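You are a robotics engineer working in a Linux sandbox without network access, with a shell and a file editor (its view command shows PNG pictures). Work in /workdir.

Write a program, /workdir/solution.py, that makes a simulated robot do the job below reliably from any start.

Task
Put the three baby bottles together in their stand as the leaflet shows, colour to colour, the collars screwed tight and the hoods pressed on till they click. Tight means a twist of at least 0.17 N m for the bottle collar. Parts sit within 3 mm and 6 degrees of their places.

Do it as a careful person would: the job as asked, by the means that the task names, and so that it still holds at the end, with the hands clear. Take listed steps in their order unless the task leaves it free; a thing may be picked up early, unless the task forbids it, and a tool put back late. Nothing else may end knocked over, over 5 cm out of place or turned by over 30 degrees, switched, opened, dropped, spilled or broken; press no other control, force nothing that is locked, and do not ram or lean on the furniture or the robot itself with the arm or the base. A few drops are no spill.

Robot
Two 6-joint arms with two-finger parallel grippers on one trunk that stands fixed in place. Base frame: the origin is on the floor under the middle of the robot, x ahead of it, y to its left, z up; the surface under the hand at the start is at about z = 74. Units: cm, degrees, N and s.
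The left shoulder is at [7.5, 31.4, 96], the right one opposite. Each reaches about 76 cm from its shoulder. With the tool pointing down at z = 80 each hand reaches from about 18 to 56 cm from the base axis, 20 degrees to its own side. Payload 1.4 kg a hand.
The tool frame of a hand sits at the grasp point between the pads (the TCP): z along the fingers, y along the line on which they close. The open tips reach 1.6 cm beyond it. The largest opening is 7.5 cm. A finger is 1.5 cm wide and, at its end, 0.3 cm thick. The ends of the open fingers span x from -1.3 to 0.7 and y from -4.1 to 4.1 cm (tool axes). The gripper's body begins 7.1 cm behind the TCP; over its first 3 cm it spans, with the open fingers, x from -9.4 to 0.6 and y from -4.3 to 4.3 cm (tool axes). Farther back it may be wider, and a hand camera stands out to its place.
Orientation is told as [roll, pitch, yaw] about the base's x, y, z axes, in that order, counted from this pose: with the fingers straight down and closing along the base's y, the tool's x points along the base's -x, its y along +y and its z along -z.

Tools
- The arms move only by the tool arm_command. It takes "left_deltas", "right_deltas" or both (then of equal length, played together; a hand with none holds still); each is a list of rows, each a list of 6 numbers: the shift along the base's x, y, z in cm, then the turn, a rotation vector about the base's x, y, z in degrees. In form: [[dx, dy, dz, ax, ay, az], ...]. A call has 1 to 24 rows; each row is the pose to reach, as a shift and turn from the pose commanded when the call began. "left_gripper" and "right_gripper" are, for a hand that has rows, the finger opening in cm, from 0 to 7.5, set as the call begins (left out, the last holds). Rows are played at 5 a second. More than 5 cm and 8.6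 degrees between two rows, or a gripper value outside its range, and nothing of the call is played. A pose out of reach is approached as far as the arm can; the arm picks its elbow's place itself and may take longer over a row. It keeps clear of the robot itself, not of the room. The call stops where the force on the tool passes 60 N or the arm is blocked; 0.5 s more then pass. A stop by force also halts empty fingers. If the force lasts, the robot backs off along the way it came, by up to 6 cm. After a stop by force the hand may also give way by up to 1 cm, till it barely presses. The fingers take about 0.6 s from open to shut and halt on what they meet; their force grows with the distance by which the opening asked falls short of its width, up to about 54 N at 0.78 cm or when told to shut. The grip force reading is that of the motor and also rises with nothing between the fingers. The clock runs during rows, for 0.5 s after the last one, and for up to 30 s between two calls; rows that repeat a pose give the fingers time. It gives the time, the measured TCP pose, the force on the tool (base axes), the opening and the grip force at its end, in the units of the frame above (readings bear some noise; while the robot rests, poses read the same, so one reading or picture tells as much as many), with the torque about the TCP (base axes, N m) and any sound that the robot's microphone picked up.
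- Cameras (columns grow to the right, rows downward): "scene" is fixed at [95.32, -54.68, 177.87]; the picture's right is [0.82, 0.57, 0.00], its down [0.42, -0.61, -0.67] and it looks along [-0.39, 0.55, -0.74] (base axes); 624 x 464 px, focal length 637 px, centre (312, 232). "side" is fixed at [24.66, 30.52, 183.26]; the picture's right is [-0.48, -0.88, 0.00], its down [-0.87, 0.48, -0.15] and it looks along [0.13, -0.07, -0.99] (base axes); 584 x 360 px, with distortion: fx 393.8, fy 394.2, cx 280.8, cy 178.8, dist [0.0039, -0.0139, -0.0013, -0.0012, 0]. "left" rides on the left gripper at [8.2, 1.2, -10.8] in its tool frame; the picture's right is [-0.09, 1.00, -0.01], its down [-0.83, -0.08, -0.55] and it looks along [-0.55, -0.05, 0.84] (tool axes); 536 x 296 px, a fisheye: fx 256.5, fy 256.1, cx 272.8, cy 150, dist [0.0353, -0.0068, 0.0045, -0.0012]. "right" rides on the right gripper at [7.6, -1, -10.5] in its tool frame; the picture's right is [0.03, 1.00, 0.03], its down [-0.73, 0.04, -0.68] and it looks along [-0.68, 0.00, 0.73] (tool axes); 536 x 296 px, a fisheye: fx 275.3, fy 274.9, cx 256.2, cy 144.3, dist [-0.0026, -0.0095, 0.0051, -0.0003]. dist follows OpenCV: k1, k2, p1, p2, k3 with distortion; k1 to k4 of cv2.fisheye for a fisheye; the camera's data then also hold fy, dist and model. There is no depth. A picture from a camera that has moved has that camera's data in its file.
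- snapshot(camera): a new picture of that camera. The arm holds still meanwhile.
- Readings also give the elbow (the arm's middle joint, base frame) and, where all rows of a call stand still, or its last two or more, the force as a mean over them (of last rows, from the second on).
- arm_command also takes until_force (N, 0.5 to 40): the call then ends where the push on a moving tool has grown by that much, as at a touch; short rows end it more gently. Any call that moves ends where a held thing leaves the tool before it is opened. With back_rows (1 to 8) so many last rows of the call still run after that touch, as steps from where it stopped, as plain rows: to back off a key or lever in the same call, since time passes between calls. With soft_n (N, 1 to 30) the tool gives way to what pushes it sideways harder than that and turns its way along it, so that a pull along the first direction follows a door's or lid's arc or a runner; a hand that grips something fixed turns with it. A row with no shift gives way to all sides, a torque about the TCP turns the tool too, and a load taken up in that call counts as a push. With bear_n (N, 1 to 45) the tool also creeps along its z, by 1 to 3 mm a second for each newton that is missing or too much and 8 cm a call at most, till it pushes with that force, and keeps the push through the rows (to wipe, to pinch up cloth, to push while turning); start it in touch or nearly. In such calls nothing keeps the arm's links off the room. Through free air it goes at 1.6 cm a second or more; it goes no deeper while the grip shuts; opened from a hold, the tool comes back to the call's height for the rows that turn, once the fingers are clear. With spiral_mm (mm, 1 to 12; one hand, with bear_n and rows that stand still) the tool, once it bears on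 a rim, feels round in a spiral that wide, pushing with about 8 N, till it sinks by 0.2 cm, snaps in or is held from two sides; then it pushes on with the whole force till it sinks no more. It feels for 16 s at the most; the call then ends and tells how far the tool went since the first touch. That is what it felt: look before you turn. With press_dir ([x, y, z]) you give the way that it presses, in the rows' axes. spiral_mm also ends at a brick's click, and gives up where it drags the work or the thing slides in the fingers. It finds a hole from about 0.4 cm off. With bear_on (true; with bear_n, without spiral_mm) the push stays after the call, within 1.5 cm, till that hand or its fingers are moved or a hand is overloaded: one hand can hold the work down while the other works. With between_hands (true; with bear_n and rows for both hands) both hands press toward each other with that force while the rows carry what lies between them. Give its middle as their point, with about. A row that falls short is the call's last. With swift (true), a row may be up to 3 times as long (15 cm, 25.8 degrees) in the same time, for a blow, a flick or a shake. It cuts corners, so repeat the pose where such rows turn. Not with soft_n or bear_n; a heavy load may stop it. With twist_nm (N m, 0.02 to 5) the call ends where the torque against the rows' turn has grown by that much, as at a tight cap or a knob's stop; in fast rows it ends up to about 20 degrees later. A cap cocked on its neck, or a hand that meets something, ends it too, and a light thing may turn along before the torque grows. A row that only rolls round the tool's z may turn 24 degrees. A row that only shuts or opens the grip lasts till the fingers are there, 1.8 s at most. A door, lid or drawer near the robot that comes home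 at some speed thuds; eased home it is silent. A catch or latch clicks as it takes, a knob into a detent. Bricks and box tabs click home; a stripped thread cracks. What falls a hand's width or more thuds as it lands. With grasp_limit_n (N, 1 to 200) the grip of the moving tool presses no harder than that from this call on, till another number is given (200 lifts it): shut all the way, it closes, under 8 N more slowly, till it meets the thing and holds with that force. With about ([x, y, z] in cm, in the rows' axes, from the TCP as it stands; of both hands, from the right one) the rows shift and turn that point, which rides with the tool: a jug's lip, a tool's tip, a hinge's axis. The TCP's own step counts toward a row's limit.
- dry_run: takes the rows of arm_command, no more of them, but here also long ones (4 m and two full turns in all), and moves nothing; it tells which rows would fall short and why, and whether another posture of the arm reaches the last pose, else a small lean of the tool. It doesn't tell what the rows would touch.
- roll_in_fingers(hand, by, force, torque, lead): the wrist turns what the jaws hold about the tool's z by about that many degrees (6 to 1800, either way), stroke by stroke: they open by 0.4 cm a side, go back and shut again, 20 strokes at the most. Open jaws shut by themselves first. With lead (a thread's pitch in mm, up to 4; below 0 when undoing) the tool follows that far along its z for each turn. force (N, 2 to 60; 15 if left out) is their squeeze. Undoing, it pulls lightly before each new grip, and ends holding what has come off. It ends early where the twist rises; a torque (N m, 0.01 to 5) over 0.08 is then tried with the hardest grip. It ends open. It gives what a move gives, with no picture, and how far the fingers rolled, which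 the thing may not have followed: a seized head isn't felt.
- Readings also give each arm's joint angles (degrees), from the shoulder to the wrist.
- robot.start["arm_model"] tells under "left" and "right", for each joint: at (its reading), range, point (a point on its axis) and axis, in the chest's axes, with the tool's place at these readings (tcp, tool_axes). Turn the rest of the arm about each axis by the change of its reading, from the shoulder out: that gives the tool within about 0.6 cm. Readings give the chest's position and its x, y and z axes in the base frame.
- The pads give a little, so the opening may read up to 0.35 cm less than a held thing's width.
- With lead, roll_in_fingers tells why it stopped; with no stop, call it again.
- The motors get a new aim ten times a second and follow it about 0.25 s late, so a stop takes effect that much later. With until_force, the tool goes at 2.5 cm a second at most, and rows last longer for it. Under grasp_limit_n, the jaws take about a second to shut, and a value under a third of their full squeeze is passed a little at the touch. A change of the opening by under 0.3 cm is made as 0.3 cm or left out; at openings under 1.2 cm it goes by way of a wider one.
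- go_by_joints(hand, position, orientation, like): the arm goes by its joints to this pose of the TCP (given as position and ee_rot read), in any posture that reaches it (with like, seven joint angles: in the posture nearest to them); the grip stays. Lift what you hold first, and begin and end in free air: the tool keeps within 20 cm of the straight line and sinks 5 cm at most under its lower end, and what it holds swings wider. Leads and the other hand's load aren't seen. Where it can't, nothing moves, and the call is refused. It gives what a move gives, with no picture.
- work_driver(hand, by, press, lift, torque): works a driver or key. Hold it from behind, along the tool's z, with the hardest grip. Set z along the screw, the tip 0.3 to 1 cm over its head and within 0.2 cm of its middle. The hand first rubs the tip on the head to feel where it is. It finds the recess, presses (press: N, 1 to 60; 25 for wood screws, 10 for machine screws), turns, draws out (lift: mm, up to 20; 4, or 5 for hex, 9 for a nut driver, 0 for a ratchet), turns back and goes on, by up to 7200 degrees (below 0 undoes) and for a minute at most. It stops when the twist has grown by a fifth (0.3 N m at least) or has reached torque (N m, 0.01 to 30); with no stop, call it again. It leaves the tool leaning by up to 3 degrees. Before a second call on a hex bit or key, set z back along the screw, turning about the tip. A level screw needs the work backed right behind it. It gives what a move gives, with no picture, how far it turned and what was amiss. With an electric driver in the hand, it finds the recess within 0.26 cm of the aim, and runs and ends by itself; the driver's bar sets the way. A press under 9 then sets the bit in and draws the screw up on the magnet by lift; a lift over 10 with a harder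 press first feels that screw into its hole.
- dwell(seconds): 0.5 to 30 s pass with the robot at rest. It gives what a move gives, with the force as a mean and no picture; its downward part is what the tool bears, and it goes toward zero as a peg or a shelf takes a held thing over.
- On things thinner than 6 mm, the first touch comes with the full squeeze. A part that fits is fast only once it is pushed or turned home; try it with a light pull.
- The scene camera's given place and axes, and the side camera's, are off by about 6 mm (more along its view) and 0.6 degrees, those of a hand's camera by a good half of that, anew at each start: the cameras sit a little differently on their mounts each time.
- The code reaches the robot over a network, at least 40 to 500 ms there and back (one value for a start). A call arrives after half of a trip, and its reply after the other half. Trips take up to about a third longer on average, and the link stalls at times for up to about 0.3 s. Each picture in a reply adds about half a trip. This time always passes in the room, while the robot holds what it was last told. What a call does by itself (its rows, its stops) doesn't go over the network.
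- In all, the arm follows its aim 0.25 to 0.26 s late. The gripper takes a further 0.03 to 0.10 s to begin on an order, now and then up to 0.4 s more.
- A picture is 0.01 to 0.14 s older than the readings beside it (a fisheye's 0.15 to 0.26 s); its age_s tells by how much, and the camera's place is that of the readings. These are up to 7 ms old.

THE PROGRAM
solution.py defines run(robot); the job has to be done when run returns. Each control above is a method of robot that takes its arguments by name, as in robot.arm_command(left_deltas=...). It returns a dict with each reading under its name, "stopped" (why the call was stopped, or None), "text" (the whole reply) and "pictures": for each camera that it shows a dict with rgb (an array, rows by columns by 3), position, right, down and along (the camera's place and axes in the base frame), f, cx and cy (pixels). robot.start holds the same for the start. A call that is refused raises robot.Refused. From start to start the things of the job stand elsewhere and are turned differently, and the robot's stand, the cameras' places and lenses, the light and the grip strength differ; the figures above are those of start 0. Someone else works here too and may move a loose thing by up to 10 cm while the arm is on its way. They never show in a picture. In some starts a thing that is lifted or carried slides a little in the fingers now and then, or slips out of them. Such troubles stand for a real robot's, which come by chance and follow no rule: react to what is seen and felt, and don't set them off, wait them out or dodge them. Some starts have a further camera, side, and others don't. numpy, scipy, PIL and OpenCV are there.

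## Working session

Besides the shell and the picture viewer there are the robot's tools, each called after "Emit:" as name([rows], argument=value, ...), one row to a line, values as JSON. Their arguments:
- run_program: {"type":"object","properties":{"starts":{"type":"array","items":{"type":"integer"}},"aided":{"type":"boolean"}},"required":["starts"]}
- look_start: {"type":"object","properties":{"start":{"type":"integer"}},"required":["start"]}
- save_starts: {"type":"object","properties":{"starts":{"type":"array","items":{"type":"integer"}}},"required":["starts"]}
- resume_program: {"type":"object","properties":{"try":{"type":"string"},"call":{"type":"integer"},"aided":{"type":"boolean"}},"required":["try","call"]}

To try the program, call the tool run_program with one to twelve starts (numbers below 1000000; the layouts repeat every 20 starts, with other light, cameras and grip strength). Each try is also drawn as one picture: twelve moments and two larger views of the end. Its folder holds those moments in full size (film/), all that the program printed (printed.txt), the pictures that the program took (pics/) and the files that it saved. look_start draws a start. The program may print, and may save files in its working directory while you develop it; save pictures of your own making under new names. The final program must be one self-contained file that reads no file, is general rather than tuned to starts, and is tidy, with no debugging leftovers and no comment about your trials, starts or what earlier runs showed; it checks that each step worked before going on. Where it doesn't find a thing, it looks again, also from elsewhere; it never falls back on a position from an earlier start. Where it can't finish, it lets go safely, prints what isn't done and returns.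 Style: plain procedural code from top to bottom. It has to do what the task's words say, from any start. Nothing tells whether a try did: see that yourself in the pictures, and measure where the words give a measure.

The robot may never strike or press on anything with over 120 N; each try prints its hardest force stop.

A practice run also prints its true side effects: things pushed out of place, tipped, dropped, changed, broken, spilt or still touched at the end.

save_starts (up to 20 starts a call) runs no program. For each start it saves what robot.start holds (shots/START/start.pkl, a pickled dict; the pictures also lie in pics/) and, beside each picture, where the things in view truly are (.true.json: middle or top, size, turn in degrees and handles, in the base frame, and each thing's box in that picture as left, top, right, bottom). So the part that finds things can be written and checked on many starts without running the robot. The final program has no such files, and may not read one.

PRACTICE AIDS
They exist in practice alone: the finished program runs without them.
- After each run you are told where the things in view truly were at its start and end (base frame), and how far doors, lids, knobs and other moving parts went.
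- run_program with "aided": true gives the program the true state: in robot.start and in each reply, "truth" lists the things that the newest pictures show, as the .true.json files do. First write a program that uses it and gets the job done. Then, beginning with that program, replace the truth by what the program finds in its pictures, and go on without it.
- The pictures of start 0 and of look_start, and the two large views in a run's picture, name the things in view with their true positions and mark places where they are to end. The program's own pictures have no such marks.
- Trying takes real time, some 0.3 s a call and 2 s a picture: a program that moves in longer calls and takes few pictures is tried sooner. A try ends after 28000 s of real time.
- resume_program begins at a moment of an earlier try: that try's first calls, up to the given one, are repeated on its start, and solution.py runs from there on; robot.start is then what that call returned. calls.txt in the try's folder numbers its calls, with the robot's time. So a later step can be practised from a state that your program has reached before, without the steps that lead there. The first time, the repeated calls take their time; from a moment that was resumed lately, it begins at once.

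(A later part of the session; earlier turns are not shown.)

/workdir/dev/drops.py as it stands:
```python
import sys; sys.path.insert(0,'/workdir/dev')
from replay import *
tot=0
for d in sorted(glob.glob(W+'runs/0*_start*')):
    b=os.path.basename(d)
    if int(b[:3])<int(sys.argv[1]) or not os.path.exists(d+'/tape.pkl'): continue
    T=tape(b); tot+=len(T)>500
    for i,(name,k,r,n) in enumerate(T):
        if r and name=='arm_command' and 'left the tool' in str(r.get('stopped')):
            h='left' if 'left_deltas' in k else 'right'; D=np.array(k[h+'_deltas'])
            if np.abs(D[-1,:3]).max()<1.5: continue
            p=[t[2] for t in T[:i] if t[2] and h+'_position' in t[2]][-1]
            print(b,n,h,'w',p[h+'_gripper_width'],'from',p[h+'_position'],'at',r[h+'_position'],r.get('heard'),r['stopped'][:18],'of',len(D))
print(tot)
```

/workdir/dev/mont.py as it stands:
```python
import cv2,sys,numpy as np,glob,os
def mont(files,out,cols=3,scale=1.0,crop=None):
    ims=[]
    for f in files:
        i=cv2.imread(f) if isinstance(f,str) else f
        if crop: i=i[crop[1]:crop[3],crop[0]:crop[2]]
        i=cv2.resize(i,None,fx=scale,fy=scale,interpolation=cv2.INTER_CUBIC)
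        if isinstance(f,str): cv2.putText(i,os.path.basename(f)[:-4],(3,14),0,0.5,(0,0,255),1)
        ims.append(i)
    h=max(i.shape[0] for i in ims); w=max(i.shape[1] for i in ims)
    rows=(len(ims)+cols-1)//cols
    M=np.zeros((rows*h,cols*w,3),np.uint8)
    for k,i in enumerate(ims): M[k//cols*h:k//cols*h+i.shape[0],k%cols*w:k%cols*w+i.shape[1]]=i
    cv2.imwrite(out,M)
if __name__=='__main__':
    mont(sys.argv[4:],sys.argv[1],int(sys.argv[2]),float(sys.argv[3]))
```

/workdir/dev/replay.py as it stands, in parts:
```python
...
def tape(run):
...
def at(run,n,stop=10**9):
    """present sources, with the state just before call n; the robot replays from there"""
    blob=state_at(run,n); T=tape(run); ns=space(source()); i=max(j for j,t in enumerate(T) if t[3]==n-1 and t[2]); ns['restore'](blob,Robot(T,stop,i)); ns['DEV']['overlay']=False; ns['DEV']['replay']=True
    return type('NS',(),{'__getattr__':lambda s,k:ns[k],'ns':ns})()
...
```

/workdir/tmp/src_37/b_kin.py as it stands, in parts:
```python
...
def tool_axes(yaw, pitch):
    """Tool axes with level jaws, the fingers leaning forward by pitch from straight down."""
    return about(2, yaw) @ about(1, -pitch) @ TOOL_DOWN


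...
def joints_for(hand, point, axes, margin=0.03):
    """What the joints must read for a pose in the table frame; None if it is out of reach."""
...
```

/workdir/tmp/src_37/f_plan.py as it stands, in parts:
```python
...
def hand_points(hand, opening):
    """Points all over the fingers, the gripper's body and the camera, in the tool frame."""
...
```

View /workdir/runs/037_start111/film.png

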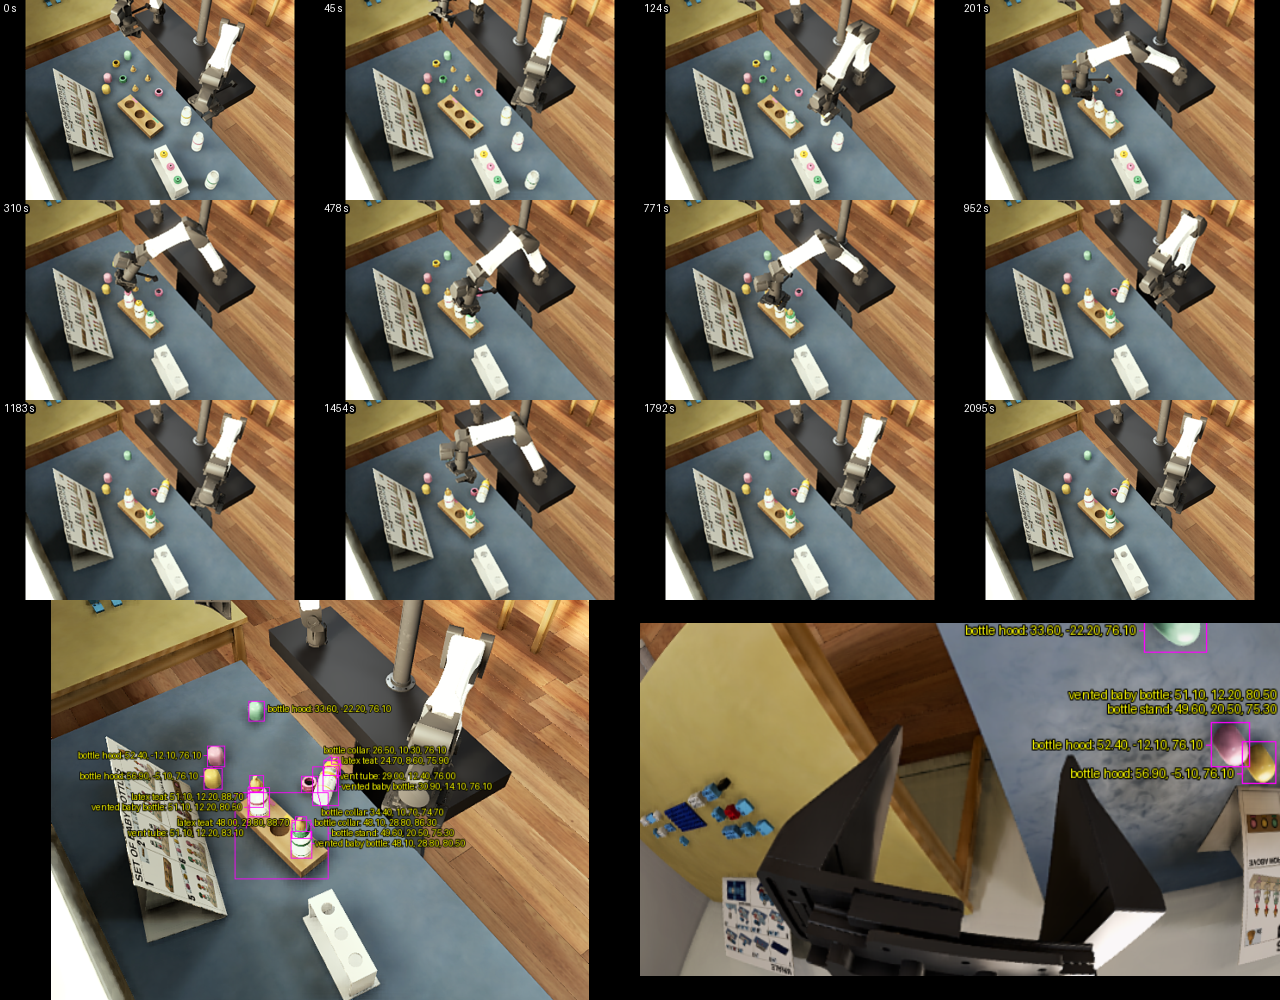

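```bash
cd /workdir && export OMP_NUM_THREADS=1 && python3 dev/drops.py 20 2>&1 | cut -c1-220 | tail -40; cat dev/replay.py; ls runs | awk -F_ '{print $1}' | uniq -c | tr '\n' ' '; du -sh runs; df -h . | tail -1
```

```text
Traceback (most recent call last):
  File "/workdir/dev/drops.py", line 7, in <module>
    T=tape(b); tot+=len(T)>500
  File "/workdir/dev/replay.py", line 12, in tape
    for name,k,r,n in T:
        ^^^^^^^^^^
ValueError: not enough values to unpack (expected 4, got 3)
"""state_at(run,n): replay the run's own solution.py up to (not including) call n; load(blob) gives a namespace of the present sources with that state."""
import sys,os,pickle,glob,cv2,numpy as np,base64,zlib
sys.path.insert(0,'/workdir/dev')
from mont import mont
W='/workdir/'
def rundir(run): return glob.glob(W+'runs/'+run)[0] if 'start' in run else glob.glob(W+'runs/%03d_start%s'%(int(run.split('/')[0]),run.split('/')[1] if '/' in run else '*'))[0]
_T={}
def tape(run):
    d=rundir(run)
    if d not in _T:
        T=pickle.load(open(d+'/tape.pkl','rb')); F=sorted(glob.glob(d+'/pics/*.png'),key=lambda f:int(os.path.basename(f).split('_')[0]))
        for name,k,r,n in T:
            for c,p in ((r or {}).get('pictures') or {}).items():
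                f=next((f for f in F if f.endswith('_%s.png'%c)),None)
                if f: F.remove(f); p['file']=f
        _T[d]=T
    return _T[d]
def full(r):
    r=dict(r); r['pictures']={c:dict(p,rgb=np.ascontiguousarray(cv2.imread(p['file'])[...,::-1])) for c,p in r['pictures'].items()}; return r
class Stop(BaseException): pass
class Robot:
    class Refused(Exception): pass
    def __init__(s,T,stop,i=0): s.T=T; s.i=i; s.stop=stop; s.start={**[t[2] for t in T[:i+1] if t[2] and 't' in t[2]][-1],**full(T[i][2])}
    def __getattr__(s,name):
        def f(**k):
            if s.i+1>=len(s.T) or s.T[s.i+1][3]>=s.stop: raise Stop()
            s.i+=1; nm,kk,r,n=s.T[s.i]
            if nm!=name: print('DIVERGED at',n,nm,name); raise Stop()
            if r is None: raise s.Refused('refused')
            return full(r)
        return f
def space(src):
    ns={'__name__':'sol'}; os.makedirs(W+'tmp/rp',exist_ok=True); os.chdir(W+'tmp/rp')
    open('log.txt','w').close()
    open(W+'tmp/rp/sol.py','w').write(src); exec(compile(src,W+'tmp/rp/sol.py','exec'),ns); ns['save']=lambda:None; return ns
def state_at(run,n):
    d=rundir(run); T=tape(run); ns=space(open(d+'/solution.py').read()); i=0
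    cks=[c for c in sorted(int(os.path.basename(f)[:-4]) for f in glob.glob(d+'/ck/*.pkl')) if c<n]
    if cks: ns['STATE']=base64.b64encode(zlib.compress(open(d+'/ck/%d.pkl'%cks[-1],'rb').read())); i=max(j for j,t in enumerate(T) if t[3]==cks[-1] and t[2])
    ck=ns['checkpoint']; ns['checkpoint']=lambda:None; ns['overlay']=lambda *a,**k:None
    try: ns['run'](Robot(T,n,i))
    except Stop: pass
    ck(); return open('ck/%d.pkl'%ns['DEV']['n'],'rb').read()
def source(): return ''.join(open(f).read() for f in sorted(glob.glob(W+'src/[a-y]_*.py'))+[W+'dev/hooks.py'])
def at(run,n,stop=10**9):
    """present sources, with the state just before call n; the robot replays from there"""
    blob=state_at(run,n); T=tape(run); ns=space(source()); i=max(j for j,t in enumerate(T) if t[3]==n-1 and t[2]); ns['restore'](blob,Robot(T,stop,i)); ns['DEV']['overlay']=False; ns['DEV']['replay']=True
    return type('NS',(),{'__getattr__':lambda s,k:ns[k],'ns':ns})()
if __name__=='__main__':
    # replay.py RUN N -> tmp/state.py for resume_program(call=N)
    open(W+'tmp/state.py','w').write('STATE=%r\n'%base64.b64encode(zlib.compress(state_at(sys.argv[1],int(sys.argv[2])+1))))
      1 003       3 004       1 005       4 006       1 007       1 008       1 009       1 010       1 011       1 012       1 013       1 014       1 015       1 016       1 017       1 018       1 019       1 020       2 022       1 023       3 024       1 025       3 026      10 027      10 028       4 029      10 030      12 031       1 032      12 033       4 034      12 035      12 036      12 037 7.1G	runs
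/dev/vda        252G  8.9G   73G  11% /
```

```bash
cd /workdir; cat dev/fake.py; ls runs/036_start83 runs/036_start83/pics | head -30
```

```text
# kinematic stand-in: checks planning offline on a saved start (no pictures)
import sys,os,pickle,json,numpy as np
os.makedirs('/workdir/tmp/fake',exist_ok=True)
def go(s):
    os.chdir('/workdir'); ns={'__name__':'sol'}; exec(compile(open('solution.py').read(),'/workdir/solution.py','exec'),ns); Rot=ns['Rotation']
    S=pickle.load(open(f'shots/{s}/start.pkl','rb')); T=[]
    import glob
    L=[json.load(open(f))['things'] for f in glob.glob(f'shots/{s}/pics/*.true.json')]; T=[t for t in max(L,key=lambda l:sum(t['name'] in ns['KIND'] for t in l))]
    for l in L: T+=[t for t in l if not any(t.get('centre')==u.get('centre') for u in T)]
    S['truth']=T; os.chdir('tmp/fake')
    if os.path.exists('log.txt'): os.remove('log.txt')
    now={k:v for k,v in S.items() if k not in('pictures','truth')}; now['text']='t:'; now['stopped']=None
    class R:
        start=S; Refused=type('Refused',(Exception,),{})
        def arm_command(s,**k):
            now.pop('heard',None)
            for h in ('left','right'):
                if h+'_deltas' in k:
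                    rows=np.array(k[h+'_deltas']); assert len(rows)<=24; A=np.vstack([np.zeros(6),rows]); Rs=Rot.from_rotvec(A[:,3:],degrees=True)
                    assert np.linalg.norm(np.diff(A[:,:3],axis=0),axis=1).max()<5 and np.degrees((Rs[1:]*Rs[:-1].inv()).magnitude()).max()<8.6
                    now[h+'_position']=list(np.array(now[h+'_position'])+rows[-1,:3]); now[h+'_ee_rot']=list((Rs[-1]*Rot.from_euler('xyz',now[h+'_ee_rot'],degrees=True)).as_euler('xyz',degrees=True)); now['t']+=len(rows)*.2+.7
                    if h+'_gripper' in k:
                        g=k[h+'_gripper']
                        if g==0:
                            p=ns['hand_pose'](h)[0]; th=min([t for t in ns['THINGS'] if t['kind']!='stand'],key=lambda t:np.linalg.norm(ns['world_pose'](t)[0]+[0,0,ns['GRIP'][t['kind']][0]+1.6]-p)); g=ns['GRIP'][th['kind']][1]
                        now[h+'_gripper_width']=g
            now['left_moment']=[0,0,.6]
            if abs(now['left_gripper_width']-2)<.01 and ns['hand_pose']('left')[0][2]<18.5: now['heard']='snap'
            return dict(now)
        def dwell(s,**k): return dict(now)
    def _look(h,shot=None):
        for t in ns['THINGS']:
            t['seen']=True; t['match']=1
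            if t['kind']=='stand': ns['BOXES']['stand']=(t['at'],t['axes'],ns['STAND_SIZE']*[-1,-1,0],ns['STAND_SIZE'])
    def find_all():
        if ns['the_stand']()['shown']: return
        ns['survey']()
        for t in T:
            k=ns['KIND'].get(t['name'])
            if k:
                th=[x for x in ns['THINGS'] if x['kind']==k and not x['shown']][0]
                ns['put_thing'](th,np.r_[t['centre'][:2],10.05 if k=='vent' else 0],ns['about'](2,np.radians(t['yaw'])) if k=='stand' else np.eye(3),[.1]*6); th['holes']=dict(zip(ns['COLOURS'],(-8.5,0,8.5)))
        ns['find_lost']([]); _look('left')
    ns['find_all']=find_all; ns['settle']=lambda h,p,R,*a:ns['go'](h,p,R)
    ns['look']=_look; ns['take_shot']=lambda h:None; ns['observe_fingers']=lambda s:None; ns['DEAD_BAND']=ns['DEAD_BAND']*0; ns['checkpoint']=ns['save']=lambda:None
    bd=ns['bearing_down']; ns['bearing_down']=lambda h,q,f: bd(h,q,f) if now['left_gripper_width']==2 else q
    ns['run'](R()); os.rename('log.txt',f'log{s}.txt'); L=open(f'log{s}.txt').read().split('\n')
    print(s,' '.join('%s%s:%.0f'%(l.split()[3][0].upper(),l.split()[4],np.degrees(float(l.split()[6]))) for l in L if ' pick ' in l)); print('   ',[l[:90] for l in L if 'TROUBLE' in l or 'tight way' in l][:3],L[-2] if 'DONE' in L[-2] or 'unfin' in L[-2] else '\n'.join(L[-9:]))
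for s in sys.argv[1:]: go(int(s))
runs/036_start83:
calls.txt
ck
film
film.png
log.txt
pics
printed.txt
solution.py
tape.pkl

runs/036_start83/pics:
000_left.json
000_left.png
000_right.json
000_right.png
000_scene.json
000_scene.png
000_side.json
000_side.png
001_left.json
001_left.png
002_right.json
002_right.png
005_left.json
005_left.png
008_left.json
008_left.png
010_left.json
010_left.png
```

```bash
cd /workdir && export OMP_NUM_THREADS=1 && python3 dev/drops.py 24 2>&1 | cut -c1-220 | tail -40; grep -l "slipped out\|left the tool" runs/0{27,28,29,30,31,32,33,34,35,36,37}*/{log,printed}.txt 2>/dev/null | tr '\n' ' '; python3 - <<'P'
import sys; sys.path.insert(0,'/workdir/dev')
from replay import *
T=tape('36/83')
for t in T[::-1]:
    if t[2] and t[2].get('truth'):
        v=[x for x in t[2]['truth'] if x['name']=='vent tube' and x['tilt']>30]
        if v: print(t[3],v); break
P
```

```text
027_start10 236 left w 2.35 from [27.72, -12.58, 81.02] at [27.61, -12.39, 84.64] None stopped in row 2 ( of 14
027_start10 254 left w 2.38 from [37.68, 14.17, 90.3] at [37.57, 14.24, 91.77] None stopped in row 3 ( of 3
027_start14 300 left w 2.45 from [29.68, -5.09, 77.59] at [29.67, -4.95, 81.6] None stopped in row 3 ( of 3
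027_start2 251 left w 2.37 from [36.31, -12.37, 75.93] at [36.27, -12.12, 79.92] None stopped in row 4 ( of 4
027_start2 255 left w 2.37 from [36.29, -12.11, 79.93] at [35.53, -10.71, 85.0] None stopped in row 3 ( of 14
027_start2 259 left w 2.37 from [35.52, -10.74, 84.93] at [38.72, -3.78, 93.22] None stopped in row 5 ( of 12
027_start7 236 left w 2.35 from [25.28, 5.23, 80.37] at [25.21, 5.24, 82.36] None stopped in row 1 ( of 16
035_start62 229 left w 2.43 from [36.23, -11.83, 80.0] at [42.3, 5.93, 93.4] thud, thud, thud stopped in row 10  of 14
035_start64 78 left w 4.88 from [29.9, 37.77, 83.02] at [29.99, 37.66, 89.45] None stopped in row 5 ( of 5
035_start69 650 left w 4.5 from [43.48, 7.42, 91.83] at [40.36, 12.57, 95.05] None stopped in row 7 ( of 21
036_start80 105 left w 5.0 from [26.1, 64.66, 83.19] at [26.07, 64.45, 89.34] None stopped in row 5 ( of 5
036_start83 126 left w 1.68 from [46.56, 60.02, 95.73] at [46.1, 37.3, 100.65] thud, thud stopped in row 14  of 18
66
runs/027_start10/log.txt runs/027_start11/log.txt runs/027_start14/log.txt runs/027_start2/log.txt runs/027_start3/log.txt runs/027_start4/log.txt runs/027_start7/log.txt runs/027_start9/log.txt runs/028_start12/log.txt runs/028_start18/log.txt runs/028_start28/log.txt runs/030_start40/log.txt runs/030_start44/log.txt runs/031_start47/log.txt runs/031_start50/log.txt runs/031_start54/log.txt runs/033_start71/printed.txt runs/034_start71/log.txt runs/035_start62/log.txt runs/035_start64/log.txt runs/035_start65/log.txt runs/035_start69/log.txt runs/035_start71/log.txt runs/036_start67/log.txt runs/036_start80/log.txt runs/036_start83/log.txt runs/036_start86/log.txt runs/037_start111/printed.txt 968 [{'name': 'vent tube', 'centre': [56.8, 26.3, 75.6], 'size': [3.6, 3.6, 9.9], 'yaw': -6.0, 'tilt':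 81, 'foot_top_z': [72.7, 78.5]}]
```

```bash
cd /workdir && export OMP_NUM_THREADS=1 && cat > tmp/t1.py <<'P'
import sys; sys.path.insert(0,'/workdir/dev')
from replay import *
s=at('36/83',247)
import time
for z in (2.2,8.0):
  print('PAD z',z)
  for th in (-46,-42,-38,-30,-20,-10,0,20,40,46,50,54,60,66,72,78):
    row=[]
    for rel in (0,45,75,90,105,120):
        ok=[]
        for r in range(14,70):
            b=np.radians(20); p=np.array([6+r*np.cos(b),30+r*np.sin(b),z]); A=s.tool_axes(b+np.radians(rel),np.radians(th)); P=p-A@s.PAD
            if s.joints_for('left',P,A,.1) is not None and s.joints_for('left',P+[0,0,5],A,.1) is not None: ok.append(r)
        row.append('%2d-%2d'%(ok[0],ok[-1]) if ok else '  -  ')
    pts=s.hand_points('left',6); cl=P+pts@A.T; low=cl[:,2].min(); cl[:,2]+=np.clip(pts[:,2]-.4,0,1.1)
    print('%4d'%th,*row,'low %.1f room %.1f'%(low,cl[:,2].min()))
P
python3 tmp/t1.py; python3 - <<'P'
import sys; sys.path.insert(0,'/workdir/dev')
from replay import *
T=tape('36/83')
F=[t[2]['pictures'][t[1]['camera']]['file'] for t in T if t[0]=='snapshot' and 128<t[3]<170]
print(len(F))
ims=[cv2.imread(f) for f in F[:12]]
cv2.imwrite('/workdir/tmp/m.jpg',np.vstack([np.hstack(ims[i:i+3]) for i in range(0,12,3)]))
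P
```

```text
PAD z 2.2
 -46 14-19 14-24 14-37 14-46 14-54 14-51 low 0.3 room 0.3
 -42 14-22 14-27 14-39 14-47 14-54 14-51 low 1.1 room 1.1
 -38 14-24 14-29 14-40 14-48 14-54 14-51 low 1.4 room 1.7
 -30 14-29 14-34 14-43 14-49 14-54 14-49 low 1.4 room 2.0
 -20 14-35 14-39 14-46 14-50 14-54 14-43 low 1.4 room 2.2
 -10 14-41 14-44 14-48 14-51 14-53 14-32 low 1.4 room 2.4
   0 14-47 14-48 14-50 14-51 14-52 14-19 low 1.4 room 2.5
  20 17-56 15-54 14-52 14-51 48-49   -   low 1.2 room 2.3
  40 26-65 20-60 16-54 32-49   -     -   low 1.1 room 2.1
  46 28-67 20-62 20-54 42-48   -     -   low 1.1 room 2.0
  50 30-68 21-63 23-54   -     -     -   low 1.1 room 1.2
  54 31-69 21-64 26-54   -     -     -   low 0.2 room 0.2
  60 33-69 16-66 31-54   -     -     -   low -1.2 room -1.2
  66 39-69 18-67 37-54   -     -     -   low -2.7 room -2.7
  72 46-69 20-68 43-54   -     -     -   low -4.0 room -4.0
  78 51-69 22-69 50-52   -     -     -   low -5.3 room -5.3
PAD z 8.0
 -46   -   14-17 14-31 14-43 14-53 14-51 low 6.1 room 6.1
 -42 14-15 14-20 14-34 14-44 14-53 14-51 low 6.9 room 6.9
 -38 14-17 14-23 14-36 14-45 14-53 14-51 low 7.2 room 7.5
 -30 14-22 14-28 14-39 14-46 14-53 14-49 low 7.2 room 7.8
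 -20 14-30 14-35 14-43 14-47 14-52 14-42 low 7.2 room 8.0
 -10 14-37 14-40 14-45 14-48 14-51 14-32 low 7.2 room 8.2
   0 14-44 14-45 14-47 14-48 14-50 14-19 low 7.3 room 8.4
  20 14-54 14-53 14-50 14-48   -     -   low 7.0 room 8.1
  40 23-63 14-59 16-52 32-45   -     -   low 6.9 room 7.9
  46 26-66 14-61 20-53 42-43   -     -   low 6.9 room 7.8
  50 28-68 14-62 23-53   -     -     -   low 6.9 room 7.0
  54 30-69 14-63 26-53   -     -     -   low 6.0 room 6.0
  60 33-69 16-65 31-53   -     -     -   low 4.6 room 4.6
  66 34-69 18-67 37-53   -     -     -   low 3.1 room 3.1
  72 38-69 20-68 43-53   -     -     -   low 1.8 room 1.8
  78 46-69 22-69   -     -     -     -   low 0.5 room 0.5
19
```

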